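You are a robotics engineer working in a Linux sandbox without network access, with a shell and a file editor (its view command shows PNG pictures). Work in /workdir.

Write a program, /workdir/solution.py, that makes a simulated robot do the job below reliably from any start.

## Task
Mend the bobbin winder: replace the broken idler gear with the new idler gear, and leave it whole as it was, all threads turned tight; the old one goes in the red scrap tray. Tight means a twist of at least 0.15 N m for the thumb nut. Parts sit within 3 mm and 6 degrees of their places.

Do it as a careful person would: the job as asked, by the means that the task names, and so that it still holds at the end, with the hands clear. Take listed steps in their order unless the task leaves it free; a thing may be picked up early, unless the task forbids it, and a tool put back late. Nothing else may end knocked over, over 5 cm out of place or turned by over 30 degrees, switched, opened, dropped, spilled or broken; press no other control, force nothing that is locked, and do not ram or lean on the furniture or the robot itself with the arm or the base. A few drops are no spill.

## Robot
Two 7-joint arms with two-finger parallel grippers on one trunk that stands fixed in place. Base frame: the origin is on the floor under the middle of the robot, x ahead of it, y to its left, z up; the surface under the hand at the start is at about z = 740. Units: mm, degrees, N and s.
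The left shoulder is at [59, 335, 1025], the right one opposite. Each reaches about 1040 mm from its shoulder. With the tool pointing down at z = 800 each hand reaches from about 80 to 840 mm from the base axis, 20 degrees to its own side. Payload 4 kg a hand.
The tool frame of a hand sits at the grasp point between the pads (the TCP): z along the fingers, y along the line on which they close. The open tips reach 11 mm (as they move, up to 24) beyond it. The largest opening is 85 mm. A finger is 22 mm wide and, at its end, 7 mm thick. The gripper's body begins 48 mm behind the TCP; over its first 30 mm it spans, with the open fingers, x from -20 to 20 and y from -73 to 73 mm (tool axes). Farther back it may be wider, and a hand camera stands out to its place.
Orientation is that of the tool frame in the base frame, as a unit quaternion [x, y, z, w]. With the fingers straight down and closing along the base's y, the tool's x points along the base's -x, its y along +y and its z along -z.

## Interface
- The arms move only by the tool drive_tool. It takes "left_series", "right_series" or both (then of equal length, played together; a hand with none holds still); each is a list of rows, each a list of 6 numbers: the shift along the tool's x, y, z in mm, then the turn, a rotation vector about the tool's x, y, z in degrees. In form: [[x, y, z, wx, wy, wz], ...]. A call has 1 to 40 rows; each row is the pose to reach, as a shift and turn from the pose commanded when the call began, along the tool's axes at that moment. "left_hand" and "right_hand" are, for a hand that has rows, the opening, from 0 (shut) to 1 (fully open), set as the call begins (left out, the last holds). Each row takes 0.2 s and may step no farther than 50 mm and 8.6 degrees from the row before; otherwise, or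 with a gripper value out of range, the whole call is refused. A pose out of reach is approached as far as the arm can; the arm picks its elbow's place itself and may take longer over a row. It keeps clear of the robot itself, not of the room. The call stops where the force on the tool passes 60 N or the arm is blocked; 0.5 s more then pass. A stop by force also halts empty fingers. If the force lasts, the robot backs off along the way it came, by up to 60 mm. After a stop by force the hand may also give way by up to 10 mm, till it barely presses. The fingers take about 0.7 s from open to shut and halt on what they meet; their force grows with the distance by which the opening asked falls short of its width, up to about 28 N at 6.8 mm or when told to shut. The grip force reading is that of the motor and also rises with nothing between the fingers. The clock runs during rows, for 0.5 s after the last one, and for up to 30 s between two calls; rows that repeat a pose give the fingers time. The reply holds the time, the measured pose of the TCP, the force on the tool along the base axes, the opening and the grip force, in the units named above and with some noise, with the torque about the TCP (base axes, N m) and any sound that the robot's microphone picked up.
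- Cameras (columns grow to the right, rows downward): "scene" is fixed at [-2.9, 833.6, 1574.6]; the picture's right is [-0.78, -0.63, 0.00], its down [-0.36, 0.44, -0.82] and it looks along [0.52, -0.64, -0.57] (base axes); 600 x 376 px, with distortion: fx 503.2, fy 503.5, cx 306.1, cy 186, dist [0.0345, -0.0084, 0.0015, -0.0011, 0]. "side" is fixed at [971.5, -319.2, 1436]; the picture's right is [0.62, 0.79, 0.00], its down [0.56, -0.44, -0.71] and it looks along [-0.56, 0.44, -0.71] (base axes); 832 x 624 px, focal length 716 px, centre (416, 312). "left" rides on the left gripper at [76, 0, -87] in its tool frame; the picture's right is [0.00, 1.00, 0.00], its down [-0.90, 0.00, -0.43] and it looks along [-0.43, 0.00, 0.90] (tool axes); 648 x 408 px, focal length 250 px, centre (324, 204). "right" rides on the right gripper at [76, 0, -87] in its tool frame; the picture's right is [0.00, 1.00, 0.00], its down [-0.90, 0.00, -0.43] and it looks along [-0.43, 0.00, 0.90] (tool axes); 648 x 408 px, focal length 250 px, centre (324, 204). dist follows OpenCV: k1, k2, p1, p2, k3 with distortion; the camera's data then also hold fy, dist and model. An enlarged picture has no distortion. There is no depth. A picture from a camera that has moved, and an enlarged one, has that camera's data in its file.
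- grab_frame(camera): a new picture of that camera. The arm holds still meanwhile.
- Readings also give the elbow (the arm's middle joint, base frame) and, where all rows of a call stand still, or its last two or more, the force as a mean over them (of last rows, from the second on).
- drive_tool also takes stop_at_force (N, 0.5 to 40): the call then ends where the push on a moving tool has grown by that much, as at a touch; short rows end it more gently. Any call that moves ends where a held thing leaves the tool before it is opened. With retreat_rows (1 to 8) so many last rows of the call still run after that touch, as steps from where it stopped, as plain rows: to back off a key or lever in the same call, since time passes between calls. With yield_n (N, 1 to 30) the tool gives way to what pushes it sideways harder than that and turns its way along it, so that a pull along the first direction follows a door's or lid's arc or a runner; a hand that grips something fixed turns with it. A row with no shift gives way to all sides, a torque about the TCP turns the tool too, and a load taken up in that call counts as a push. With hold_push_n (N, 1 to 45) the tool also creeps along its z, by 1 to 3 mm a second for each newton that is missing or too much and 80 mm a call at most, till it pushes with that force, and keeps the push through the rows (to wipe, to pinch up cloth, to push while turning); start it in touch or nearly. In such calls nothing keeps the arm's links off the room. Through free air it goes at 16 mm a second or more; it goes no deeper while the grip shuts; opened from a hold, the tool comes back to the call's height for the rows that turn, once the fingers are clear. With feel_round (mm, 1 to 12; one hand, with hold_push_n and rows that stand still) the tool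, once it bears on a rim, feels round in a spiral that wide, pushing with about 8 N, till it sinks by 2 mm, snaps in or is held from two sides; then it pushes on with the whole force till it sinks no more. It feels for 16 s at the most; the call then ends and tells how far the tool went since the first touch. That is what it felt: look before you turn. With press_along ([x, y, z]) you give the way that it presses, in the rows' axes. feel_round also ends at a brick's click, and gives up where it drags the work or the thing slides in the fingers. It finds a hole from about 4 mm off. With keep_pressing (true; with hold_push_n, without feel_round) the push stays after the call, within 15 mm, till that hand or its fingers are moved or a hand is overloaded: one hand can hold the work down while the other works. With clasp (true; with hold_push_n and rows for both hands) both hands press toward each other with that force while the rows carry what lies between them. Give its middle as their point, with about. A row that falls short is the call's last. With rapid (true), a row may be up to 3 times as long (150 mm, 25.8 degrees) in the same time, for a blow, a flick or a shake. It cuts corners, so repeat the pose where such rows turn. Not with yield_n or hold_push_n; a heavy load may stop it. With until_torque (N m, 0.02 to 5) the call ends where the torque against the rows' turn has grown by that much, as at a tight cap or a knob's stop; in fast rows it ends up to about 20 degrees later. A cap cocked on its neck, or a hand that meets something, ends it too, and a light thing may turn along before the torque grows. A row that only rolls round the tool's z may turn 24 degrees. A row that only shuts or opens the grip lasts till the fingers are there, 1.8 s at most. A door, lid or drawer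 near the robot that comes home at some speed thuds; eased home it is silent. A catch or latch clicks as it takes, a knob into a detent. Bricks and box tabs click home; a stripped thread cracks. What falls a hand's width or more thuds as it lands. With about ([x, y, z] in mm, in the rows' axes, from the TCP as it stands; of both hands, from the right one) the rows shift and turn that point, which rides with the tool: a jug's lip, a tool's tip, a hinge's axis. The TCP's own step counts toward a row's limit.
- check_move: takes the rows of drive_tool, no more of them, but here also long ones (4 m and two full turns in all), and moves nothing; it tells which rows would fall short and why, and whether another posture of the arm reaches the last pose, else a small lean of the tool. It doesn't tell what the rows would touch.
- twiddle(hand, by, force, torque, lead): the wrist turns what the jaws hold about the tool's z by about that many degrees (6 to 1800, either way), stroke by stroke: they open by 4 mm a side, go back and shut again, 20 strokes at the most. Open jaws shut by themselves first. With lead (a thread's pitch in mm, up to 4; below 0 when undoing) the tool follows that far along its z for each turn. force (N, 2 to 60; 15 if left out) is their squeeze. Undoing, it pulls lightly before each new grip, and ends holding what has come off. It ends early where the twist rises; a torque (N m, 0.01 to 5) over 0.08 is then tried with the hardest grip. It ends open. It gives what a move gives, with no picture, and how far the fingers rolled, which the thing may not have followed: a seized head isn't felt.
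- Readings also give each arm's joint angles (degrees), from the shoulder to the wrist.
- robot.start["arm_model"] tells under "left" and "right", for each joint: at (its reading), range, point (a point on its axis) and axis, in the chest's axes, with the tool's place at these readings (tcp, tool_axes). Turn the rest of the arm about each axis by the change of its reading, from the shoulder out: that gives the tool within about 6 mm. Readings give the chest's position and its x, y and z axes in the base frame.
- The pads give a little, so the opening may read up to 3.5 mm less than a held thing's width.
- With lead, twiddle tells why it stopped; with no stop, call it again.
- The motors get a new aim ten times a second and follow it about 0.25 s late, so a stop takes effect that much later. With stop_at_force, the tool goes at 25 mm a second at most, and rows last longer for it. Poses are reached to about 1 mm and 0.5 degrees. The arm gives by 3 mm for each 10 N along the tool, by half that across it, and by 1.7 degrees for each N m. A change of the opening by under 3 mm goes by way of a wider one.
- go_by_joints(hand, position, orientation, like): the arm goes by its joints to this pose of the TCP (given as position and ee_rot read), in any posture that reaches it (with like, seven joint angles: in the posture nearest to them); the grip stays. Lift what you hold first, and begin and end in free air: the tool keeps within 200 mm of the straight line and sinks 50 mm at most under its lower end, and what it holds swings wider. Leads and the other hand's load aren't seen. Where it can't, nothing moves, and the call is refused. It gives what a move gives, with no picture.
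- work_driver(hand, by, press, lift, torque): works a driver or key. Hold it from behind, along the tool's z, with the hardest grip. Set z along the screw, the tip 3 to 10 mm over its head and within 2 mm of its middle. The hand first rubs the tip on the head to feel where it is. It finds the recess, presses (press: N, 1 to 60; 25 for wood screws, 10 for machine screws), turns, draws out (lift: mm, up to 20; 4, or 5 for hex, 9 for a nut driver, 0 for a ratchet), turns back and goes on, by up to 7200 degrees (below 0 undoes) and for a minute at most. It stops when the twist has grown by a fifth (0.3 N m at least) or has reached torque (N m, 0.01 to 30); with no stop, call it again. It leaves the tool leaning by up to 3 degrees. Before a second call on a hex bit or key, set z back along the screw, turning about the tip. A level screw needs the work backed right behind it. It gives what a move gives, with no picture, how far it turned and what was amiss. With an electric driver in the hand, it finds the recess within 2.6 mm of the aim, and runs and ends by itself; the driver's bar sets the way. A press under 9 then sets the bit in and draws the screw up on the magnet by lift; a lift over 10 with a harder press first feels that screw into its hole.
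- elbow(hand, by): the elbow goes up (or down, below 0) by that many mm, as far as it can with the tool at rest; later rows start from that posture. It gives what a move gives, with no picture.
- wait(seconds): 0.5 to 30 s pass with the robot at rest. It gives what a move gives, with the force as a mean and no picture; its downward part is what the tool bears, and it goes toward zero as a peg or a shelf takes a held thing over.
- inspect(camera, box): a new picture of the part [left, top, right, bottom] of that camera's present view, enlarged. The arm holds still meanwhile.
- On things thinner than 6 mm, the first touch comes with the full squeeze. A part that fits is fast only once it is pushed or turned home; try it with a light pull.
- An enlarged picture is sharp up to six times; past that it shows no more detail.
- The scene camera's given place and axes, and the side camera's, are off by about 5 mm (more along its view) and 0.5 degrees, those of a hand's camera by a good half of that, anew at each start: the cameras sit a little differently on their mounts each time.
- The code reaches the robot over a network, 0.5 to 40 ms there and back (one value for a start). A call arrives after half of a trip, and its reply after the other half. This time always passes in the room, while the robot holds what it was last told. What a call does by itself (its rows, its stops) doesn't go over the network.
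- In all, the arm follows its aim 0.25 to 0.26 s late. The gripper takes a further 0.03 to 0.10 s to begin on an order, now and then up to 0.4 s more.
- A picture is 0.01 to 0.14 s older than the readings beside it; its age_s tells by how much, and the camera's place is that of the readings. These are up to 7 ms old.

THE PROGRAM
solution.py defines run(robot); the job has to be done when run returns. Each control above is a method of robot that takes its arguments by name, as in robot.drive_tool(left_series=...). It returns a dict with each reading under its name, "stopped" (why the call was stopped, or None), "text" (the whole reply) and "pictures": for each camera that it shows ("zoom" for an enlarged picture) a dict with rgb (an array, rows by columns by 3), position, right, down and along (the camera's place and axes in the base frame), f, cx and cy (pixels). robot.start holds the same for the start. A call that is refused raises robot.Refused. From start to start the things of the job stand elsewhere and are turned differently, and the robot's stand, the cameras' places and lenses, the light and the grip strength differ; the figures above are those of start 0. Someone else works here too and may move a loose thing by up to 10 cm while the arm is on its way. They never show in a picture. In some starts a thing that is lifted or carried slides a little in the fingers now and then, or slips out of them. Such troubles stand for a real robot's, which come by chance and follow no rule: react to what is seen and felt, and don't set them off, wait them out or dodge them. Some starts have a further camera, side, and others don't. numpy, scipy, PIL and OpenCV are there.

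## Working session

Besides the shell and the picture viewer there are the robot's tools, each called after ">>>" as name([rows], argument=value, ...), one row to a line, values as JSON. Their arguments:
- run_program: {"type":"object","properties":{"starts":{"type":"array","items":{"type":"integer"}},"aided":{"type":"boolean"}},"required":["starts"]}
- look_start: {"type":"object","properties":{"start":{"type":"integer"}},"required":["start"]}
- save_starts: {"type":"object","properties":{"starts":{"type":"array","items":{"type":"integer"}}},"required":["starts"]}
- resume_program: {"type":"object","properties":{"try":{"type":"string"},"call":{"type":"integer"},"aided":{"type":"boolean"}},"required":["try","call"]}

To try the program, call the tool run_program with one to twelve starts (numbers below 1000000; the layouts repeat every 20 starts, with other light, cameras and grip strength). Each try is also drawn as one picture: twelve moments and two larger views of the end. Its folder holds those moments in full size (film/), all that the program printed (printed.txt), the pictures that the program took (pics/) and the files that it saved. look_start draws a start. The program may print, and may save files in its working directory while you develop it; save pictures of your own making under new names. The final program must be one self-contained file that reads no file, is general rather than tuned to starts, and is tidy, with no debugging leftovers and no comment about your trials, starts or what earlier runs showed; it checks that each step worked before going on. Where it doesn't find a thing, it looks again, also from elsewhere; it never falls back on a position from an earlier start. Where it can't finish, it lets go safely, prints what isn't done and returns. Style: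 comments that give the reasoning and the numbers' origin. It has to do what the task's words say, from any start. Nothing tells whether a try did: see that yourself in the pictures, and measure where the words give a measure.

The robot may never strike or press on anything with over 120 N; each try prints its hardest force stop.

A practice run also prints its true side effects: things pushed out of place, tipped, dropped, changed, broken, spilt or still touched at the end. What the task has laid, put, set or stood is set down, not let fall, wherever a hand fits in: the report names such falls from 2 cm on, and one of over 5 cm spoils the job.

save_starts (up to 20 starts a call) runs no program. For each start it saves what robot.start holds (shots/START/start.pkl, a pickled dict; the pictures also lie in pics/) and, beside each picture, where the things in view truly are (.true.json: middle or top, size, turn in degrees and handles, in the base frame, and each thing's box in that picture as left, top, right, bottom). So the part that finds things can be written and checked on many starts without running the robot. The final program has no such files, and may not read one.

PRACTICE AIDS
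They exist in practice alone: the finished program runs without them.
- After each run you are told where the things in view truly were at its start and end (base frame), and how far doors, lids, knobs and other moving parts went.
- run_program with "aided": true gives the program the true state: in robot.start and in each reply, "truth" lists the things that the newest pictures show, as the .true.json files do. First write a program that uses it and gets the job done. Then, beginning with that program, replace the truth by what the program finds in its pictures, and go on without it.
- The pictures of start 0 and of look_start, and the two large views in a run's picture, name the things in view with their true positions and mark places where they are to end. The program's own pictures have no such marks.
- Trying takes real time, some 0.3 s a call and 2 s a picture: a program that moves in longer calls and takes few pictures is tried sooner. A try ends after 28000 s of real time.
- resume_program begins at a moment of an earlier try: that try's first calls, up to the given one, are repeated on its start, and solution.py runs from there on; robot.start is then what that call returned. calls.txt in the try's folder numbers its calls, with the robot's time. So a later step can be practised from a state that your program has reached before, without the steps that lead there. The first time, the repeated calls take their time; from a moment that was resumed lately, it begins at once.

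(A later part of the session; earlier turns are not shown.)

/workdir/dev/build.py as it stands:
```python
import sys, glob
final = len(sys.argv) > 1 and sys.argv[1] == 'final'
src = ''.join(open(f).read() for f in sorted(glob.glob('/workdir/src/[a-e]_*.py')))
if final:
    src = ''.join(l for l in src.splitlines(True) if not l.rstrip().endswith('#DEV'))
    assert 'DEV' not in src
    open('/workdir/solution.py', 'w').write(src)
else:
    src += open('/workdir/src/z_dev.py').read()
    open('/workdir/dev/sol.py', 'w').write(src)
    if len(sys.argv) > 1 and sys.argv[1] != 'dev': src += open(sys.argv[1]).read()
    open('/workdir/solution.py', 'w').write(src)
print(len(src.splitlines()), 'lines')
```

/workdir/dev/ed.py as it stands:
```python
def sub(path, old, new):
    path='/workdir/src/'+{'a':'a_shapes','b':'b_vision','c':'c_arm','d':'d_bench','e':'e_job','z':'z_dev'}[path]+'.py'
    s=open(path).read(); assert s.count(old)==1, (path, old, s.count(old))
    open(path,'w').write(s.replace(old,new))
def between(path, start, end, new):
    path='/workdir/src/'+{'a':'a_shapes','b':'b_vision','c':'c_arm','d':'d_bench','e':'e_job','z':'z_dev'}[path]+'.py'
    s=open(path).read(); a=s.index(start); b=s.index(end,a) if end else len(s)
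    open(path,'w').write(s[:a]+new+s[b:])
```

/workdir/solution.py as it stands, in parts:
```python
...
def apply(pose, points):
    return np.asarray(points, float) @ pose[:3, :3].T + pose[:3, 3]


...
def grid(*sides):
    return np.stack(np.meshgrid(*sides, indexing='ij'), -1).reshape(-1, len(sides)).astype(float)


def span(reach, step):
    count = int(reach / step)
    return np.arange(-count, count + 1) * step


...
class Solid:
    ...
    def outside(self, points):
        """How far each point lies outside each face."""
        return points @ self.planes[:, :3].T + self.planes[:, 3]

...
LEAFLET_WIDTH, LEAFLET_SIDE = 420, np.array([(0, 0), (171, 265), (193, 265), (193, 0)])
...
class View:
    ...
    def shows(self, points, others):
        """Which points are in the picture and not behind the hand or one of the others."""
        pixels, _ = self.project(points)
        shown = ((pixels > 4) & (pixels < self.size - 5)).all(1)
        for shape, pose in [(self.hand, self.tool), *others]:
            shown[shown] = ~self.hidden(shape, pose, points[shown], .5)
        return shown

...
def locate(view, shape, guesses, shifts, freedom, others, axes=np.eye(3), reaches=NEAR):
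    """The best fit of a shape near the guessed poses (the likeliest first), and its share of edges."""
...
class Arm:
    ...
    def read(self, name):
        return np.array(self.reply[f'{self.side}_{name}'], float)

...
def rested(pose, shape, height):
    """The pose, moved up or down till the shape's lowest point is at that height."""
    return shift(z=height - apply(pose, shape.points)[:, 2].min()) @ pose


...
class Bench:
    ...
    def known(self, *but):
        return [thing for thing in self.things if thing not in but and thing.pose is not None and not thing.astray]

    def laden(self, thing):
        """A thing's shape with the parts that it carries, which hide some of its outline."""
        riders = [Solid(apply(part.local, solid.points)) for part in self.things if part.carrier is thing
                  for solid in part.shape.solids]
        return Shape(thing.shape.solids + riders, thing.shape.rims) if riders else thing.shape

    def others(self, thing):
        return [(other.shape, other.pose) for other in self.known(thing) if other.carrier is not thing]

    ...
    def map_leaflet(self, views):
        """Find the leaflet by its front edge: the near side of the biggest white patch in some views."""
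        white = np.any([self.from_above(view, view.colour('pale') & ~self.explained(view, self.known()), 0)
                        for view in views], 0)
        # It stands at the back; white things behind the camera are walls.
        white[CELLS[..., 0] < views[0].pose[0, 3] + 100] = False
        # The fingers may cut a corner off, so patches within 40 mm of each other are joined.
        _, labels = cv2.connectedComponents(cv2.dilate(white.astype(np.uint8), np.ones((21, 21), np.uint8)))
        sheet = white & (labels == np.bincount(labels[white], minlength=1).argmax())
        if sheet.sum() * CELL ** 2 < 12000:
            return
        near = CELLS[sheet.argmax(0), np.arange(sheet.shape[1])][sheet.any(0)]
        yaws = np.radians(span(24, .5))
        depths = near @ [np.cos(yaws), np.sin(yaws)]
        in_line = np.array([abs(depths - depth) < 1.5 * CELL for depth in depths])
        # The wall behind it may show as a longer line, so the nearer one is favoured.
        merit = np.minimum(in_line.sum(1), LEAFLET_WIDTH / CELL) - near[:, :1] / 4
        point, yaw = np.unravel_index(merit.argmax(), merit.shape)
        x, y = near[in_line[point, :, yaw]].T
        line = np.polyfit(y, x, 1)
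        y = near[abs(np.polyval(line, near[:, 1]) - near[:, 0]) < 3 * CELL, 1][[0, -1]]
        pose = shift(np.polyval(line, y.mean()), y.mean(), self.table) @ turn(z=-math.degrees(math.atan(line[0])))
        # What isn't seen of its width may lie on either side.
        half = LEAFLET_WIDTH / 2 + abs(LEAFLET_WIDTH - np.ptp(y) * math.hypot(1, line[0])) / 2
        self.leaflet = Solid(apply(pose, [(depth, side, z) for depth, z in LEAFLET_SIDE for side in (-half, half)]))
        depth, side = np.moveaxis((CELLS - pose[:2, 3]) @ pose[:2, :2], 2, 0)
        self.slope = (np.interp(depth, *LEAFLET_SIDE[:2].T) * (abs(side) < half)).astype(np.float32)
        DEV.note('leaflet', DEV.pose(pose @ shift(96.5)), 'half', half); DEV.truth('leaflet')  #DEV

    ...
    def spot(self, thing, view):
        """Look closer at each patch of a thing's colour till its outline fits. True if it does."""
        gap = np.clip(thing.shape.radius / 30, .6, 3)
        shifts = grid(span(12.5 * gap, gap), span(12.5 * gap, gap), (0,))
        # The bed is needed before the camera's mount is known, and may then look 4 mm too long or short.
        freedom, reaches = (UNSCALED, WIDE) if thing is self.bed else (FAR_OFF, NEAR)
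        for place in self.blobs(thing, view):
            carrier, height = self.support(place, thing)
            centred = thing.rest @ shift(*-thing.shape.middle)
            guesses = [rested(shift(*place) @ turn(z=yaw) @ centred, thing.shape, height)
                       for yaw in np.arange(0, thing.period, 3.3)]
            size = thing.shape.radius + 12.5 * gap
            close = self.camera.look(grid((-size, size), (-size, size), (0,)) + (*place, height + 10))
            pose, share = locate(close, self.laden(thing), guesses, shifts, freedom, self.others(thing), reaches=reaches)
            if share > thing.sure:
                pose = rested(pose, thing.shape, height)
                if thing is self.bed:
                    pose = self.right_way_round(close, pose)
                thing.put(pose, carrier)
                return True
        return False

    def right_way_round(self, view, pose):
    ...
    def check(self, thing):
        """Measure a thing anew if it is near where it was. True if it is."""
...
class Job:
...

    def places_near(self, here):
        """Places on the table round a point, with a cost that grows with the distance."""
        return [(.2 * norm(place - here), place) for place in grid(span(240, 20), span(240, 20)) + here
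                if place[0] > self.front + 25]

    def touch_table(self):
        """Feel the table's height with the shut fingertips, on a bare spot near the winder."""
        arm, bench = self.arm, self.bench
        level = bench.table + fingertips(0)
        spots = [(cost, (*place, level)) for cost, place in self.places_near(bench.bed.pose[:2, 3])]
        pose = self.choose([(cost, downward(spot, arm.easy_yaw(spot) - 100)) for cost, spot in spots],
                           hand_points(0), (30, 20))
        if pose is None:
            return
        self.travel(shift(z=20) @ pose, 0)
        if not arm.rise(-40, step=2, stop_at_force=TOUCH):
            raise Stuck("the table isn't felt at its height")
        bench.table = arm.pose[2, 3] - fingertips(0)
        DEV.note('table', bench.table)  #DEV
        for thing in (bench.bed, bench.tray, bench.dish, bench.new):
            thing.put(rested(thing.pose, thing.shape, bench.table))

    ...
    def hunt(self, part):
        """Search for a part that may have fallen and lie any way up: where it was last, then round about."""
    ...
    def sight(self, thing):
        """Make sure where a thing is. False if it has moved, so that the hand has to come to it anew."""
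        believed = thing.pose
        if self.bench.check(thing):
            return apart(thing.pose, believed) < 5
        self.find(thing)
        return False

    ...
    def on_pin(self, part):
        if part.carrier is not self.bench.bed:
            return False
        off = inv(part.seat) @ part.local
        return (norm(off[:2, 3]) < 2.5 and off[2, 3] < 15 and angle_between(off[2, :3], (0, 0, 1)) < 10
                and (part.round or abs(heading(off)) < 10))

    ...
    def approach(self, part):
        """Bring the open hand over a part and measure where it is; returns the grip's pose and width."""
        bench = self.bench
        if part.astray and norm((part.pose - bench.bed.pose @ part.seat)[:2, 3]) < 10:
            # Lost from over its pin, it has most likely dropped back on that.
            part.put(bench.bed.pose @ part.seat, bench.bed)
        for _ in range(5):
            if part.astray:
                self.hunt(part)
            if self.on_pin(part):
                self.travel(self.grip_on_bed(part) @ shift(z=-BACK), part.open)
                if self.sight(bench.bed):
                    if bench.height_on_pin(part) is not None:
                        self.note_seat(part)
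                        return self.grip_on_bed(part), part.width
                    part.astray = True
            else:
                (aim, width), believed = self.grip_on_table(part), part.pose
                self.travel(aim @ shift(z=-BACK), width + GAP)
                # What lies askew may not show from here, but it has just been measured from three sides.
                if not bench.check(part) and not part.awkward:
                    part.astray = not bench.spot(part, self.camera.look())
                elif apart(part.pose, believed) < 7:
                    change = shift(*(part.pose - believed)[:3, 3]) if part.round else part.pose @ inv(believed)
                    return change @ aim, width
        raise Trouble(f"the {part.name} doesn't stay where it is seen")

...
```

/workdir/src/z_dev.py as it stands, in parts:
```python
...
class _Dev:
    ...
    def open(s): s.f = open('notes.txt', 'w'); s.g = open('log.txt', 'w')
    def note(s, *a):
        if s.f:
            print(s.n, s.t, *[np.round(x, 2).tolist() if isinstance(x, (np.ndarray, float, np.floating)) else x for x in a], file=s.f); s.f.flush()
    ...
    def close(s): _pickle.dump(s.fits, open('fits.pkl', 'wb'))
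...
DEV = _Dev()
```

```bash
cd /workdir && cat > /tmp/p1.py <<'EOF'
import sys; sys.path.insert(0,'/workdir/dev')
from ed import *
sub('d', """            pose, share = locate(close, self.laden(thing), guesses, shifts, freedom, self.others(thing), reaches=reaches)
            if share > thing.sure:
                pose = rested(pose, thing.shape, height)
""", """            pose, share = locate(close, self.laden(thing), guesses, shifts, freedom, self.others(thing),
                                 reaches=reaches)
            # A short arc of a small outline fits many a shadow, so half of a part has to be in sight.
            beside = [(other.shape, other.pose) for other in self.known(thing, carrier)]
            plain = not isinstance(thing, Part) or close.shows(apply(pose, thing.shape.points), beside).mean() > .5
            DEV.note('   spot', thing.name, DEV.pose(pose), 'share', share, 'in sight', close.shows(apply(pose, thing.shape.points), beside).mean())  #DEV
            if share > thing.sure and plain:
                pose = rested(pose, thing.shape, height)
""")
sub('d', """        self.slope = (np.interp(depth, *LEAFLET_SIDE[:2].T) * (abs(side) < half)).astype(np.float32)
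""", """        # Found from so far off it may be 6 mm out, so it is given 10 more all round.
        self.slope = (np.interp(depth + 10, *LEAFLET_SIDE[:2].T) * (abs(side) < half + 10)).astype(np.float32)
""")
sub('e', """        for _ in range(5):
            if part.astray:
                self.hunt(part)
            if self.on_pin(part):
""", """        for _ in range(5):
            hunted = part.astray
            if hunted:
                self.hunt(part)
            if self.on_pin(part):
""")
sub('e', """                # What lies askew may not show from here, but it has just been measured from three sides.
                if not bench.check(part) and not part.awkward:
""", """                # What lies askew may not show from here, but a hunt has just measured it from three sides.
                if not bench.check(part) and not (hunted and part.awkward):
""")
between('e', "    def places_near(self, here):", "    def touch_table(self):", '''    def places_near(self, here):
        """Places on the table round a point, with a cost that grows with the distance."""
        places = grid(span(240, 20), span(240, 20)) + here
        places = places[places[:, 0] > self.front + 25]
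        # What slips over the table's edge or under the leaflet is lost, so it is better to keep 80 mm from both.
        room, leaflet = places[:, 0] - self.front, self.bench.leaflet
        if leaflet:
            room = np.minimum(room, leaflet.outside(np.insert(places, 2, self.bench.table, 1)).max(1))
        return zip(.2 * norm(places - here, axis=1) + .25 * np.maximum(80 - room, 0), places)

''')
EOF
python3 /tmp/p1.py && python3 dev/build.py && awk 'length>120 && !/#DEV/' src/[a-e]*.py; python3 -c "import ast;ast.parse(open('solution.py').read())"; cat src/z_dev.py; cat dev/sm.py | head -40
```

```text
1922 lines


import json as _json, pickle as _pickle, time as _time
def tilt(pose): return math.degrees(math.acos(np.clip(pose[2, 2], -1, 1)))
class _Dev:
    def __init__(s): s.f = None; s.n = 0; s.k = 0; s.nfit = 0; s.t = 0; s.last = {}; s.fits = []
    def open(s): s.f = open('notes.txt', 'w'); s.g = open('log.txt', 'w')
    def note(s, *a):
        if s.f:
            print(s.n, s.t, *[np.round(x, 2).tolist() if isinstance(x, (np.ndarray, float, np.floating)) else x for x in a], file=s.f); s.f.flush()
    def err(s, arm):
        if not arm.reply['stopped'] and apart(arm.aim, arm.pose) > 2.8: s.note('      aim error', (arm.pose - arm.aim)[:3, 3])
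    def shot(s, view): view.k = s.k
    def name(s, shape): return next((k for k, v in globals().items() if v is shape), 'BED+' if shape.solids[0] is BED.solids[0] else 'TRAY+')
    def pose(s, T): return '(%.1f %.1f %.1f | %.1f t%.1f)' % (*T[:3, 3], heading(T), tilt(T))
    def draw(s, view, shape, pose, others):
        im = np.clip(view.image[:, :, ::-1], 0, 255).astype(np.uint8).copy()
        P, n, t = view.outline(shape, pose, others)
        if len(P):
            g = view.edges(P, n, t, .4); uv, sc = view.project(P)
            for p, ok in zip(uv, np.abs(g) < np.maximum(.35, .8 * sc)):
                cv2.circle(im, tuple(np.round(p * 16).astype(int).tolist()), 16, (0, 255, 0) if ok else (0, 0, 255), -1, cv2.LINE_AA, 4)
        return im
    def fit(s, view, shape, guesses, shifts, freedom, others, axes, best):
        s.lastfit = (view, shape, best[0], others)
        if not s.f: return
        s.nfit += 1; d = best[0][:3, 3] - guesses[0][:3, 3]
        s.note('   fit', s.nfit, s.name(shape), 'pic', view.k, s.pose(best[0]), 'score %.2f' % best[1], 'd', axes.T @ d)
        im = s.draw(view, shape, best[0], others); cv2.putText(im, '%d %s %.2f' % (s.nfit, s.name(shape), best[1]), (4, 400), 0, .6, (255, 0, 255), 2)
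        cv2.imwrite('fit%03d.jpg' % s.nfit, im, [cv2.IMWRITE_JPEG_QUALITY, 80])
        s.fits.append(dict(k=view.k, opening=view.opening if hasattr(view, 'opening') else None, error=view.camera.error, gains=view.camera.gains, shape=s.name(shape), riders=[x.points for x in shape.solids if x not in BED.solids + TRAY.solids] if '+' in s.name(shape) else None, guesses=guesses, shifts=shifts.astype(np.float16), freedom=freedom, others=[(s.name(a), b) for a, b in others], axes=axes, best=best))
    def state(s, B, part, views, **more):
        T = [t for t in s.last.get('truth', []) if 'centre' in t]
        return dict(index=B.things.index(part), name=part.name, truth=T, poses=[t.pose for t in B.things], astray=[t.astray for t in B.things], carriers=[B.things.index(t.carrier) if t.carrier in B.things else None for t in B.things], table=B.table, error=B.camera.error, gains=B.camera.gains, leaflet=cv2.imencode('.png', np.clip(B.slope, 0, 255).astype(np.uint8))[1], views=[dict(v.raw, rgb=cv2.imencode('.png', np.ascontiguousarray(v.raw['rgb']))[1], opening=v.opening) for v in views], **more)
    def marks(s, B, part, views, near, places):
        if not s.f: return
        s.nh = getattr(s, 'nh', 0) + 1
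        s.note('   marks', s.nh, part.name, len(views), [np.round(p).tolist() for p in places[:4]]); s.truth(part.name.split()[-1])
        _pickle.dump(s.state(B, part, views, near=near), open('marks%02d.pkl' % s.nh, 'wb'))
    def tumbled(s, B, part, views, place, fits):
        if not s.f: return
        s.nt = getattr(s, 'nt', 0) + 1
        s.note('   tumbled', s.nt, part.name, [(round(float(q), 2), round(tilt(p))) for p, q in fits[:5]], apply(fits[0][0], part.shape.middle) if fits else None); s.truth(part.name.split()[-1])
        _pickle.dump(s.state(B, part, views, place=place), open('tumbled%02d.pkl' % s.nt, 'wb'))
        if fits: cv2.imwrite('tumbled%02d.jpg' % s.nt, np.hstack([s.draw(v, part.shape, fits[0][0], B.others(part))[:, 100:-100] for v in views]))
    def close(s): _pickle.dump(s.fits, open('fits.pkl', 'wb'))
    def truth(s, *names):
        s.note('      truth', [(t['name'], t['centre'], t['yaw'], t['tilt'], t['foot_top_z']) for t in s.last.get('truth', []) if 'centre' in t and any(n in t['name'] for n in names)])
    def wrap(s, robot):
        s.open()
        class R:
            start = robot.start; Refused = robot.Refused
            def __getattr__(_, name):
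                fn = getattr(robot, name)
                def call(**kw):
                    r = fn(**kw); s.n += 1; s.t = r.get('time', s.t); s.last = r
                    if name in ('inspect', 'grab_frame'): s.k += 1
                    d = {k: v for k, v in r.items() if k not in ('pictures', 'arm_model')}
                    s.g.write(_json.dumps({'n': s.n, 'call': name, 'kw': {k: (v if 'series' not in k else [len(v), v[-1]]) for k, v in kw.items()}, 'r': d}, default=lambda o: np.asarray(o).tolist()) + '\n'); s.g.flush()
                    if name not in ('inspect', 'grab_frame'):
                        ex = [l[:160] for l in r['text'].split('\n') if l and not l.startswith(('left_', 'right_', 'chest', 'time', 'left joints', 'right joints'))]
                        if ex: s.note('      >', name, ex, 'F', r.get('left_contact_force'), 'o', r.get('left_opening'))
                    return r
                return call
        return R()
DEV = _Dev()
"""summary of runs: python3 dev/sm.py 013 [pattern]"""
import sys, glob, re
pat=sys.argv[2] if len(sys.argv)>2 else r'table \d|calibrated|TROUBLE|STOPPED|CRASH|felt|END'
for d in sorted(glob.glob(f'/workdir/runs/{sys.argv[1]}*')):
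    print('==',d.split('/')[-1]); step=''
    try: L=open(d+'/notes.txt').read().splitlines()
    except OSError: continue
    for l in L:
        if 'STEP' in l: step=l.split('STEP')[1]
        if re.search(pat,l): print(re.sub(r'\s+',' ',l)[:int(sys.argv[3]) if len(sys.argv)>3 else 130], '@'+step if re.search('TROUBLE|STOPPED|felt',l) else '')
```

>>> run_program(starts=[210,301,304,312,313,314,315,316,317,318,319,302], aided=true)

```text
start 210: the program ran to its end; ended at 740 s after 437 calls; force stops 0; side effects: none; picture: runs/036_start210/film.png
truly, at the start (base frame, mm): bobbin winder bed middle [459.0, 139.0, 773.0], turned -91.0 degrees; drive gear middle [460.0, 174.0, 784.0], turned -91.0 degrees; spindle gear middle [458.0, 96.0, 787.0], turned -91.0 degrees; idler gear middle [478.0, 299.0, 751.0], turned 107.0 degrees; bridge plate middle [459.0, 140.0, 790.0], turned -91.0 degrees; thumb nut middle [461.0, 216.0, 802.0], turned -91.0 degrees; thumb nut middle [458.0, 64.0, 802.0], turned -91.0 degrees; crank middle [443.0, 175.0, 820.0], turned -91.0 degrees; broken idler gear middle [459.0, 126.0, 773.0], turned -91.0 degrees; red scrap tray top [476.0, -54.0, 744.0], turned 76.0 degrees; bobbin winder leaflet middle [689.0, 166.0, 873.0], turned -84.0 degrees; spares dish middle [417.0, 420.0, 748.0], turned -89.0 degrees; scrap tray middle [476.0, -54.0, 748.0], turned -104.0 degrees
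truly, at the end (base frame, mm): bobbin winder bed middle [458.0, 141.0, 773.0], turned -92.0 degrees; drive gear middle [460.0, 176.0, 784.0], turned -92.0 degrees; spindle gear middle [457.0, 98.0, 787.0], turned -92.0 degrees; idler gear middle [458.0, 127.0, 773.0], turned 101.0 degrees; bridge plate middle [458.0, 142.0, 790.0], turned -92.0 degrees; thumb nut middle [461.0, 217.0, 802.0], turned -152.0 degrees; thumb nut middle [456.0, 66.0, 802.0], turned 61.0 degrees; crank middle [443.0, 176.0, 820.0], turned -92.0 degrees; broken idler gear middle [475.0, -55.0, 755.0], turned -90.0 degrees; red scrap tray top [476.0, -54.0, 744.0], turned 76.0 degrees; bobbin winder leaflet middle [689.0, 166.0, 873.0], turned -84.0 degrees; scrap tray middle [476.0, -54.0, 748.0], turned -104.0 degrees; spares dish middle [417.0, 420.0, 748.0], turned -89.0 degrees
A thumb nut holds a twist of 0.40 N m.
A thumb nut holds a twist of 0.42 N m.
The bobbin winder is mended.

start 301: the program ran to its end; ended at 713 s after 435 calls; force stops 0; side effects: none; picture: runs/036_start301/film.png
truly, at the start (base frame, mm): bobbin winder bed middle [464.0, 72.0, 773.0], turned -61.0 degrees; drive gear middle [447.0, 102.0, 784.0], turned -61.0 degrees; spindle gear middle [484.0, 34.0, 787.0], turned -61.0 degrees; idler gear middle [308.0, 206.0, 751.0], turned -27.0 degrees; bridge plate middle [463.0, 73.0, 790.0], turned -61.0 degrees; thumb nut middle [427.0, 139.0, 802.0], turned -61.0 degrees; thumb nut middle [500.0, 6.0, 802.0], turned -61.0 degrees; crank middle [432.0, 94.0, 820.0], turned -61.0 degrees; broken idler gear middle [470.0, 60.0, 773.0], turned -61.0 degrees; red scrap tray top [487.0, -193.0, 744.0], turned 81.0 degrees; scrap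 tray middle [487.0, -193.0, 748.0], turned -99.0 degrees; bobbin winder leaflet middle [693.0, 111.0, 873.0], turned -90.0 degrees; spares dish middle [410.0, 311.0, 748.0], turned -101.0 degrees
truly, at the end (base frame, mm): bobbin winder bed middle [462.0, 74.0, 773.0], turned -62.0 degrees; drive gear middle [446.0, 105.0, 784.0], turned -62.0 degrees; spindle gear middle [482.0, 36.0, 787.0], turned -62.0 degrees; idler gear middle [468.0, 62.0, 773.0], turned -24.0 degrees; bridge plate middle [461.0, 74.0, 790.0], turned -62.0 degrees; thumb nut middle [426.0, 142.0, 802.0], turned 151.0 degrees; thumb nut middle [498.0, 8.0, 802.0], turned 40.0 degrees; crank middle [431.0, 97.0, 820.0], turned -62.0 degrees; broken idler gear middle [487.0, -194.0, 755.0], turned -60.0 degrees; red scrap tray top [487.0, -193.0, 744.0], turned 81.0 degrees; bobbin winder leaflet middle [693.0, 111.0, 873.0], turned -90.0 degrees; spares dish middle [410.0, 311.0, 748.0], turned -101.0 degrees; scrap tray middle [487.0, -193.0, 748.0], turned -99.0 degrees
A thumb nut holds a twist of 0.36 N m.
A thumb nut holds a twist of 0.32 N m.
The bobbin winder is mended.

start 304: the program ran to its end; ended at 787 s after 455 calls; force stops 0; side effects: none; picture: runs/036_start304/film.png
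truly, at the start (base frame, mm): bobbin winder bed middle [350.0, 113.0, 773.0], turned -142.0 degrees; drive gear middle [378.0, 134.0, 784.0], turned -142.0 degrees; spindle gear middle [316.0, 86.0, 787.0], turned -142.0 degrees; idler gear middle [499.0, 288.0, 751.0], turned 85.0 degrees; bridge plate middle [351.0, 113.0, 790.0], turned -142.0 degrees; thumb nut middle [411.0, 160.0, 802.0], turned -142.0 degrees; thumb nut middle [291.0, 67.0, 802.0], turned -142.0 degrees; crank middle [368.0, 148.0, 820.0], turned -142.0 degrees; broken idler gear middle [340.0, 105.0, 773.0], turned -142.0 degrees; red scrap tray top [495.0, -71.0, 744.0], turned 101.0 degrees; scrap tray middle [495.0, -71.0, 748.0], turned -79.0 degrees; spares dish middle [421.0, 419.0, 748.0], turned -97.0 degrees; bobbin winder leaflet middle [681.0, 180.0, 873.0], turned -95.0 degrees
truly, at the end (base frame, mm): bobbin winder bed middle [348.0, 113.0, 773.0], turned -142.0 degrees; drive gear middle [376.0, 135.0, 784.0], turned -142.0 degrees; spindle gear middle [314.0, 87.0, 787.0], turned -142.0 degrees; idler gear middle [338.0, 106.0, 773.0], turned 128.0 degrees; bridge plate middle [349.0, 114.0, 790.0], turned -142.0 degrees; thumb nut middle [409.0, 161.0, 802.0], turned 76.0 degrees; thumb nut middle [289.0, 67.0, 802.0], turned -25.0 degrees; crank middle [366.0, 148.0, 820.0], turned -142.0 degrees; broken idler gear middle [495.0, -72.0, 755.0], turned -120.0 degrees; red scrap tray top [495.0, -71.0, 744.0], turned 101.0 degrees; scrap tray middle [495.0, -71.0, 748.0], turned -79.0 degrees; bobbin winder leaflet middle [681.0, 180.0, 873.0], turned -95.0 degrees; spares dish middle [421.0, 419.0, 748.0], turned -97.0 degrees
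the new gear needs a new grip; going on from there
A thumb nut holds a twist of 0.28 N m.
A thumb nut holds a twist of 0.34 N m.
the crank needs a new grip; going on from there
The bobbin winder is mended.

start 312: the program ran to its end; ended at 836 s after 478 calls; force stops 0; side effects: none; picture: runs/036_start312/film.png
truly, at the start (base frame, mm): bobbin winder bed middle [364.0, 108.0, 773.0], turned -55.0 degrees; drive gear middle [344.0, 137.0, 784.0], turned -55.0 degrees; spindle gear middle [388.0, 73.0, 787.0], turned -55.0 degrees; idler gear middle [367.0, 509.0, 751.0], turned 64.0 degrees; bridge plate middle [363.0, 109.0, 790.0], turned -55.0 degrees; thumb nut middle [320.0, 171.0, 802.0], turned -55.0 degrees; thumb nut middle [407.0, 46.0, 802.0], turned -55.0 degrees; crank middle [330.0, 127.0, 820.0], turned -55.0 degrees; broken idler gear middle [371.0, 97.0, 773.0], turned -55.0 degrees; red scrap tray top [476.0, -74.0, 744.0], turned 89.0 degrees; spares dish middle [397.0, 410.0, 748.0], turned -90.0 degrees; bobbin winder leaflet middle [690.0, 189.0, 873.0], turned -98.0 degrees; scrap tray middle [476.0, -74.0, 748.0], turned -91.0 degrees
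truly, at the end (base frame, mm): bobbin winder bed middle [359.0, 112.0, 773.0], turned -55.0 degrees; drive gear middle [339.0, 140.0, 784.0], turned -55.0 degrees; spindle gear middle [384.0, 77.0, 787.0], turned -55.0 degrees; idler gear middle [367.0, 101.0, 773.0], turned 74.0 degrees; bridge plate middle [358.0, 112.0, 790.0], turned -55.0 degrees; thumb nut middle [315.0, 175.0, 802.0], turned -152.0 degrees; thumb nut middle [402.0, 50.0, 802.0], turned 103.0 degrees; crank middle [326.0, 130.0, 820.0], turned -55.0 degrees; broken idler gear middle [476.0, -75.0, 755.0], turned -59.0 degrees; red scrap tray top [476.0, -74.0, 744.0], turned 89.0 degrees; scrap tray middle [476.0, -74.0, 748.0], turned -91.0 degrees; spares dish middle [397.0, 410.0, 748.0], turned -90.0 degrees; bobbin winder leaflet middle [690.0, 189.0, 873.0], turned -98.0 degrees
the bridge plate has left the fingers; going on from there
A thumb nut holds a twist of 0.36 N m.
A thumb nut holds a twist of 0.34 N m.
the crank needs a new grip; going on from there
The bobbin winder is mended.

start 313: the program ran to its end; ended at 814 s after 471 calls; force stops 0; side effects: none; picture: runs/036_start313/film.png
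truly, at the start (base frame, mm): bobbin winder bed middle [459.0, 82.0, 773.0], turned -113.0 degrees; drive gear middle [473.0, 115.0, 784.0], turned -113.0 degrees; spindle gear middle [442.0, 43.0, 787.0], turned -113.0 degrees; idler gear middle [455.0, 252.0, 751.0], turned -20.0 degrees; bridge plate middle [459.0, 83.0, 790.0], turned -113.0 degrees; thumb nut middle [489.0, 153.0, 802.0], turned -113.0 degrees; thumb nut middle [430.0, 13.0, 802.0], turned -113.0 degrees; crank middle [457.0, 121.0, 820.0], turned -113.0 degrees; broken idler gear middle [454.0, 70.0, 773.0], turned -113.0 degrees; red scrap tray top [538.0, -103.0, 744.0], turned 82.0 degrees; spares dish middle [446.0, 364.0, 748.0], turned -87.0 degrees; bobbin winder leaflet middle [728.0, 166.0, 873.0], turned -85.0 degrees; scrap tray middle [538.0, -103.0, 748.0], turned -98.0 degrees
truly, at the end (base frame, mm): bobbin winder bed middle [459.0, 85.0, 773.0], turned -114.0 degrees; drive gear middle [473.0, 117.0, 784.0], turned -114.0 degrees; spindle gear middle [441.0, 46.0, 787.0], turned -114.0 degrees; idler gear middle [453.0, 73.0, 773.0], turned -48.0 degrees; bridge plate middle [458.0, 87.0, 790.0], turned -114.0 degrees; thumb nut middle [490.0, 155.0, 802.0], turned 133.0 degrees; thumb nut middle [428.0, 16.0, 802.0], turned 38.0 degrees; crank middle [457.0, 123.0, 820.0], turned -112.0 degrees; broken idler gear middle [538.0, -104.0, 755.0], turned -90.0 degrees; red scrap tray top [538.0, -103.0, 744.0], turned 82.0 degrees; bobbin winder leaflet middle [728.0, 166.0, 873.0], turned -85.0 degrees; scrap tray middle [538.0, -103.0, 748.0], turned -98.0 degrees; spares dish middle [446.0, 364.0, 748.0], turned -87.0 degrees
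the bridge plate has left the fingers; going on from there
the bridge plate has slid in the fingers; going on from there
A thumb nut holds a twist of 0.38 N m.
A thumb nut holds a twist of 0.31 N m.
The bobbin winder is mended.

start 314: the program ran to its end; ended at 731 s after 425 calls; force stops 0; side effects: none; picture: runs/036_start314/film.png
truly, at the start (base frame, mm): bobbin winder bed middle [320.0, 106.0, 773.0], turned -136.0 degrees; drive gear middle [345.0, 130.0, 784.0], turned -136.0 degrees; spindle gear middle [289.0, 76.0, 787.0], turned -136.0 degrees; idler gear middle [427.0, 285.0, 751.0], turned -57.0 degrees; bridge plate middle [321.0, 107.0, 790.0], turned -136.0 degrees; thumb nut middle [375.0, 159.0, 802.0], turned -136.0 degrees; thumb nut middle [266.0, 54.0, 802.0], turned -136.0 degrees; crank middle [333.0, 142.0, 820.0], turned -136.0 degrees; broken idler gear middle [310.0, 97.0, 773.0], turned -136.0 degrees; red scrap tray top [500.0, 121.0, 744.0], turned -9.0 degrees; scrap tray middle [500.0, 121.0, 748.0], turned 171.0 degrees; spares dish middle [387.0, 418.0, 748.0], turned -96.0 degrees; bobbin winder leaflet middle [696.0, 185.0, 873.0], turned -96.0 degrees
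truly, at the end (base frame, mm): bobbin winder bed middle [319.0, 107.0, 773.0], turned -136.0 degrees; drive gear middle [344.0, 131.0, 784.0], turned -136.0 degrees; spindle gear middle [288.0, 77.0, 787.0], turned -136.0 degrees; idler gear middle [309.0, 98.0, 773.0], turned -84.0 degrees; bridge plate middle [319.0, 107.0, 790.0], turned -136.0 degrees; thumb nut middle [374.0, 160.0, 802.0], turned 118.0 degrees; thumb nut middle [265.0, 55.0, 802.0], turned 69.0 degrees; crank middle [332.0, 143.0, 820.0], turned -136.0 degrees; broken idler gear middle [499.0, 121.0, 755.0], turned -120.0 degrees; red scrap tray top [500.0, 121.0, 744.0], turned -9.0 degrees; scrap tray middle [500.0, 121.0, 748.0], turned 171.0 degrees; spares dish middle [387.0, 418.0, 748.0], turned -96.0 degrees; bobbin winder leaflet middle [696.0, 185.0, 873.0], turned -96.0 degrees
A thumb nut holds a twist of 0.36 N m.
A thumb nut holds a twist of 0.32 N m.
The bobbin winder is mended.

start 315: the program ran to its end; ended at 817 s after 472 calls; force stops 0; side effects: none; picture: runs/036_start315/film.png
truly, at the start (base frame, mm): bobbin winder bed middle [452.0, 115.0, 773.0], turned -42.0 degrees; drive gear middle [426.0, 138.0, 784.0], turned -42.0 degrees; spindle gear middle [484.0, 86.0, 787.0], turned -42.0 degrees; idler gear middle [266.0, 246.0, 751.0], turned 154.0 degrees; bridge plate middle [451.0, 115.0, 790.0], turned -42.0 degrees; thumb nut middle [394.0, 166.0, 802.0], turned -42.0 degrees; thumb nut middle [508.0, 65.0, 802.0], turned -42.0 degrees; crank middle [414.0, 125.0, 820.0], turned -42.0 degrees; broken idler gear middle [461.0, 106.0, 773.0], turned -42.0 degrees; red scrap tray top [475.0, -77.0, 744.0], turned 88.0 degrees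; spares dish middle [428.0, 428.0, 748.0], turned -90.0 degrees; bobbin winder leaflet middle [706.0, 162.0, 873.0], turned -83.0 degrees; scrap tray middle [475.0, -77.0, 748.0], turned -92.0 degrees
truly, at the end (base frame, mm): bobbin winder bed middle [450.0, 117.0, 773.0], turned -42.0 degrees; drive gear middle [425.0, 141.0, 784.0], turned -42.0 degrees; spindle gear middle [482.0, 88.0, 787.0], turned -42.0 degrees; idler gear middle [460.0, 108.0, 773.0], turned 176.0 degrees; bridge plate middle [450.0, 118.0, 790.0], turned -42.0 degrees; thumb nut middle [393.0, 168.0, 802.0], turned 180.0 degrees; thumb nut middle [506.0, 67.0, 802.0], turned 127.0 degrees; crank middle [413.0, 128.0, 820.0], turned -42.0 degrees; broken idler gear middle [476.0, -78.0, 755.0], turned -75.0 degrees; red scrap tray top [475.0, -77.0, 744.0], turned 88.0 degrees; bobbin winder leaflet middle [706.0, 162.0, 873.0], turned -83.0 degrees; scrap tray middle [475.0, -77.0, 748.0], turned -92.0 degrees; spares dish middle [428.0, 428.0, 748.0], turned -90.0 degrees
the crank has left the fingers; going on from there
the crank was laid down for a better grip; going on from there
the crank has slid in the fingers; going on from there
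the bridge plate has slid in the fingers; going on from there
A thumb nut holds a twist of 0.30 N m.
A thumb nut holds a twist of 0.33 N m.
The bobbin winder is mended.

start 316: the program ran to its end; ended at 706 s after 417 calls; force stops 0; side effects: none; picture: runs/036_start316/film.png
truly, at the start (base frame, mm): bobbin winder bed middle [484.0, 196.0, 773.0], turned -98.0 degrees; drive gear middle [489.0, 231.0, 784.0], turned -98.0 degrees; spindle gear middle [478.0, 154.0, 787.0], turned -98.0 degrees; idler gear middle [478.0, 356.0, 751.0], turned -78.0 degrees; bridge plate middle [484.0, 197.0, 790.0], turned -98.0 degrees; thumb nut middle [494.0, 273.0, 802.0], turned -98.0 degrees; thumb nut middle [474.0, 122.0, 802.0], turned -98.0 degrees; crank middle [472.0, 233.0, 820.0], turned -98.0 degrees; broken idler gear middle [482.0, 183.0, 773.0], turned -98.0 degrees; red scrap tray top [573.0, -12.0, 744.0], turned 69.0 degrees; spares dish middle [532.0, 427.0, 748.0], turned -79.0 degrees; scrap tray middle [573.0, -12.0, 748.0], turned -111.0 degrees; bobbin winder leaflet middle [793.0, 189.0, 873.0], turned -79.0 degrees
truly, at the end (base frame, mm): bobbin winder bed middle [483.0, 198.0, 773.0], turned -99.0 degrees; drive gear middle [489.0, 232.0, 784.0], turned -98.0 degrees; spindle gear middle [476.0, 155.0, 787.0], turned -99.0 degrees; idler gear middle [481.0, 185.0, 773.0], turned -25.0 degrees; bridge plate middle [483.0, 198.0, 790.0], turned -99.0 degrees; thumb nut middle [494.0, 274.0, 802.0], turned 135.0 degrees; thumb nut middle [472.0, 123.0, 802.0], turned 99.0 degrees; crank middle [472.0, 234.0, 820.0], turned -99.0 degrees; broken idler gear middle [572.0, -12.0, 755.0], turned -90.0 degrees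; red scrap tray top [573.0, -12.0, 744.0], turned 69.0 degrees; spares dish middle [533.0, 427.0, 748.0], turned -79.0 degrees; bobbin winder leaflet middle [793.0, 189.0, 873.0], turned -79.0 degrees; scrap tray middle [573.0, -12.0, 748.0], turned -111.0 degrees
A thumb nut holds a twist of 0.28 N m.
A thumb nut holds a twist of 0.30 N m.
The bobbin winder is mended.

start 317: the program ran to its end; ended at 706 s after 423 calls; force stops 0; side effects: none; picture: runs/036_start317/film.png
truly, at the start (base frame, mm): bobbin winder bed middle [495.0, 138.0, 773.0], turned -74.0 degrees; drive gear middle [485.0, 171.0, 784.0], turned -74.0 degrees; spindle gear middle [507.0, 97.0, 787.0], turned -74.0 degrees; idler gear middle [302.0, 144.0, 751.0], turned 74.0 degrees; bridge plate middle [495.0, 139.0, 790.0], turned -74.0 degrees; thumb nut middle [473.0, 212.0, 802.0], turned -74.0 degrees; thumb nut middle [516.0, 66.0, 802.0], turned -74.0 degrees; crank middle [469.0, 167.0, 820.0], turned -74.0 degrees; broken idler gear middle [498.0, 125.0, 773.0], turned -74.0 degrees; red scrap tray top [542.0, -137.0, 744.0], turned 81.0 degrees; spares dish middle [459.0, 365.0, 748.0], turned -85.0 degrees; scrap tray middle [542.0, -137.0, 748.0], turned -99.0 degrees; bobbin winder leaflet middle [725.0, 127.0, 873.0], turned -89.0 degrees
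truly, at the end (base frame, mm): bobbin winder bed middle [494.0, 141.0, 773.0], turned -74.0 degrees; drive gear middle [484.0, 174.0, 784.0], turned -74.0 degrees; spindle gear middle [506.0, 100.0, 787.0], turned -74.0 degrees; idler gear middle [497.0, 128.0, 773.0], turned 43.0 degrees; bridge plate middle [494.0, 142.0, 790.0], turned -74.0 degrees; thumb nut middle [473.0, 215.0, 802.0], turned -164.0 degrees; thumb nut middle [515.0, 69.0, 802.0], turned 53.0 degrees; crank middle [468.0, 169.0, 820.0], turned -73.0 degrees; broken idler gear middle [543.0, -137.0, 755.0], turned -60.0 degrees; red scrap tray top [542.0, -137.0, 744.0], turned 81.0 degrees; bobbin winder leaflet middle [725.0, 127.0, 873.0], turned -89.0 degrees; spares dish middle [459.0, 365.0, 748.0], turned -85.0 degrees; scrap tray middle [542.0, -137.0, 748.0], turned -99.0 degrees
A thumb nut holds a twist of 0.32 N m.
A thumb nut holds a twist of 0.33 N m.
The bobbin winder is mended.

start 318: the program ran to its end; ended at 723 s after 439 calls; force stops 0; side effects: none; picture: runs/036_start318/film.png
truly, at the start (base frame, mm): bobbin winder bed middle [467.0, -63.0, 773.0], turned -89.0 degrees; drive gear middle [466.0, -28.0, 784.0], turned -89.0 degrees; spindle gear middle [468.0, -106.0, 787.0], turned -89.0 degrees; idler gear middle [432.0, 98.0, 751.0], turned 0.0 degrees; bridge plate middle [467.0, -62.0, 790.0], turned -89.0 degrees; thumb nut middle [466.0, 14.0, 802.0], turned -89.0 degrees; thumb nut middle [468.0, -138.0, 802.0], turned -89.0 degrees; crank middle [450.0, -29.0, 820.0], turned -89.0 degrees; broken idler gear middle [467.0, -76.0, 773.0], turned -89.0 degrees; red scrap tray top [582.0, -188.0, 744.0], turned 92.0 degrees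; bobbin winder leaflet middle [777.0, 69.0, 873.0], turned -84.0 degrees; spares dish middle [497.0, 310.0, 748.0], turned -90.0 degrees; scrap tray middle [582.0, -188.0, 748.0], turned -88.0 degrees
truly, at the end (base frame, mm): bobbin winder bed middle [466.0, -62.0, 773.0], turned -89.0 degrees; drive gear middle [466.0, -27.0, 784.0], turned -90.0 degrees; spindle gear middle [467.0, -105.0, 787.0], turned -90.0 degrees; idler gear middle [466.0, -75.0, 773.0], turned 24.0 degrees; bridge plate middle [466.0, -62.0, 790.0], turned -89.0 degrees; thumb nut middle [465.0, 15.0, 802.0], turned 170.0 degrees; thumb nut middle [467.0, -137.0, 802.0], turned 19.0 degrees; crank middle [450.0, -28.0, 820.0], turned -89.0 degrees; broken idler gear middle [581.0, -187.0, 755.0], turned -120.0 degrees; red scrap tray top [582.0, -188.0, 744.0], turned 92.0 degrees; scrap tray middle [582.0, -188.0, 748.0], turned -88.0 degrees; bobbin winder leaflet middle [777.0, 69.0, 873.0], turned -84.0 degrees; spares dish middle [497.0, 310.0, 748.0], turned -90.0 degrees
A thumb nut holds a twist of 0.40 N m.
A thumb nut holds a twist of 0.41 N m.
The bobbin winder is mended.

start 319: the program ran to its end; ended at 730 s after 430 calls; force stops 0; side effects: none; picture: runs/036_start319/film.png
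truly, at the start (base frame, mm): bobbin winder bed middle [535.0, 120.0, 773.0], turned -128.0 degrees; drive gear middle [556.0, 147.0, 784.0], turned -128.0 degrees; spindle gear middle [509.0, 86.0, 787.0], turned -128.0 degrees; idler gear middle [372.0, 272.0, 751.0], turned 10.0 degrees; bridge plate middle [536.0, 120.0, 790.0], turned -128.0 degrees; thumb nut middle [582.0, 181.0, 802.0], turned -128.0 degrees; thumb nut middle [489.0, 60.0, 802.0], turned -128.0 degrees; crank middle [543.0, 157.0, 820.0], turned -128.0 degrees; broken idler gear middle [527.0, 109.0, 773.0], turned -128.0 degrees; red scrap tray top [532.0, -81.0, 744.0], turned -56.0 degrees; spares dish middle [504.0, 307.0, 748.0], turned -91.0 degrees; scrap tray middle [532.0, -81.0, 748.0], turned 124.0 degrees; bobbin winder leaflet middle [800.0, 60.0, 873.0], turned -95.0 degrees
truly, at the end (base frame, mm): bobbin winder bed middle [534.0, 120.0, 773.0], turned -128.0 degrees; drive gear middle [555.0, 147.0, 784.0], turned -128.0 degrees; spindle gear middle [507.0, 86.0, 787.0], turned -128.0 degrees; idler gear middle [526.0, 109.0, 773.0], turned 1.0 degrees; bridge plate middle [534.0, 120.0, 790.0], turned -128.0 degrees; thumb nut middle [581.0, 180.0, 802.0], turned 49.0 degrees; thumb nut middle [488.0, 60.0, 802.0], turned -16.0 degrees; crank middle [542.0, 158.0, 820.0], turned -128.0 degrees; broken idler gear middle [531.0, -82.0, 755.0], turned -128.0 degrees; red scrap tray top [532.0, -81.0, 744.0], turned -56.0 degrees; spares dish middle [504.0, 307.0, 748.0], turned -91.0 degrees; bobbin winder leaflet middle [800.0, 60.0, 873.0], turned -95.0 degrees; scrap tray middle [532.0, -81.0, 748.0], turned 124.0 degrees
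A thumb nut holds a twist of 0.30 N m.
A thumb nut holds a twist of 0.26 N m.
The bobbin winder is mended.

start 302: the program ran to its end; ended at 708 s after 438 calls; force stops 0; side effects: none; picture: runs/036_start302/film.png
truly, at the start (base frame, mm): bobbin winder bed middle [388.0, 82.0, 773.0], turned -108.0 degrees; drive gear middle [399.0, 115.0, 784.0], turned -108.0 degrees; spindle gear middle [375.0, 41.0, 787.0], turned -108.0 degrees; idler gear middle [358.0, 296.0, 751.0], turned 100.0 degrees; bridge plate middle [389.0, 83.0, 790.0], turned -108.0 degrees; thumb nut middle [413.0, 155.0, 802.0], turned -108.0 degrees; thumb nut middle [365.0, 10.0, 802.0], turned -108.0 degrees; crank middle [384.0, 120.0, 820.0], turned -108.0 degrees; broken idler gear middle [384.0, 69.0, 773.0], turned -108.0 degrees; red scrap tray top [534.0, -111.0, 744.0], turned 96.0 degrees; scrap tray middle [534.0, -111.0, 748.0], turned -84.0 degrees; spares dish middle [472.0, 371.0, 748.0], turned -103.0 degrees; bobbin winder leaflet middle [719.0, 152.0, 873.0], turned -94.0 degrees
truly, at the end (base frame, mm): bobbin winder bed middle [388.0, 85.0, 773.0], turned -109.0 degrees; drive gear middle [400.0, 117.0, 784.0], turned -109.0 degrees; spindle gear middle [374.0, 44.0, 787.0], turned -109.0 degrees; idler gear middle [384.0, 72.0, 773.0], turned 84.0 degrees; bridge plate middle [388.0, 85.0, 790.0], turned -109.0 degrees; thumb nut middle [413.0, 157.0, 802.0], turned 135.0 degrees; thumb nut middle [364.0, 13.0, 802.0], turned 66.0 degrees; crank middle [384.0, 123.0, 820.0], turned -109.0 degrees; broken idler gear middle [534.0, -113.0, 755.0], turned -90.0 degrees; red scrap tray top [534.0, -111.0, 744.0], turned 96.0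 degrees; scrap tray middle [534.0, -111.0, 748.0], turned -84.0 degrees; bobbin winder leaflet middle [719.0, 152.0, 873.0], turned -94.0 degrees; spares dish middle [472.0, 371.0, 748.0], turned -103.0 degrees
the bridge plate has slid in the fingers; going on from there
A thumb nut holds a twist of 0.30 N m.
A thumb nut holds a twist of 0.34 N m.
The bobbin winder is mended.
```

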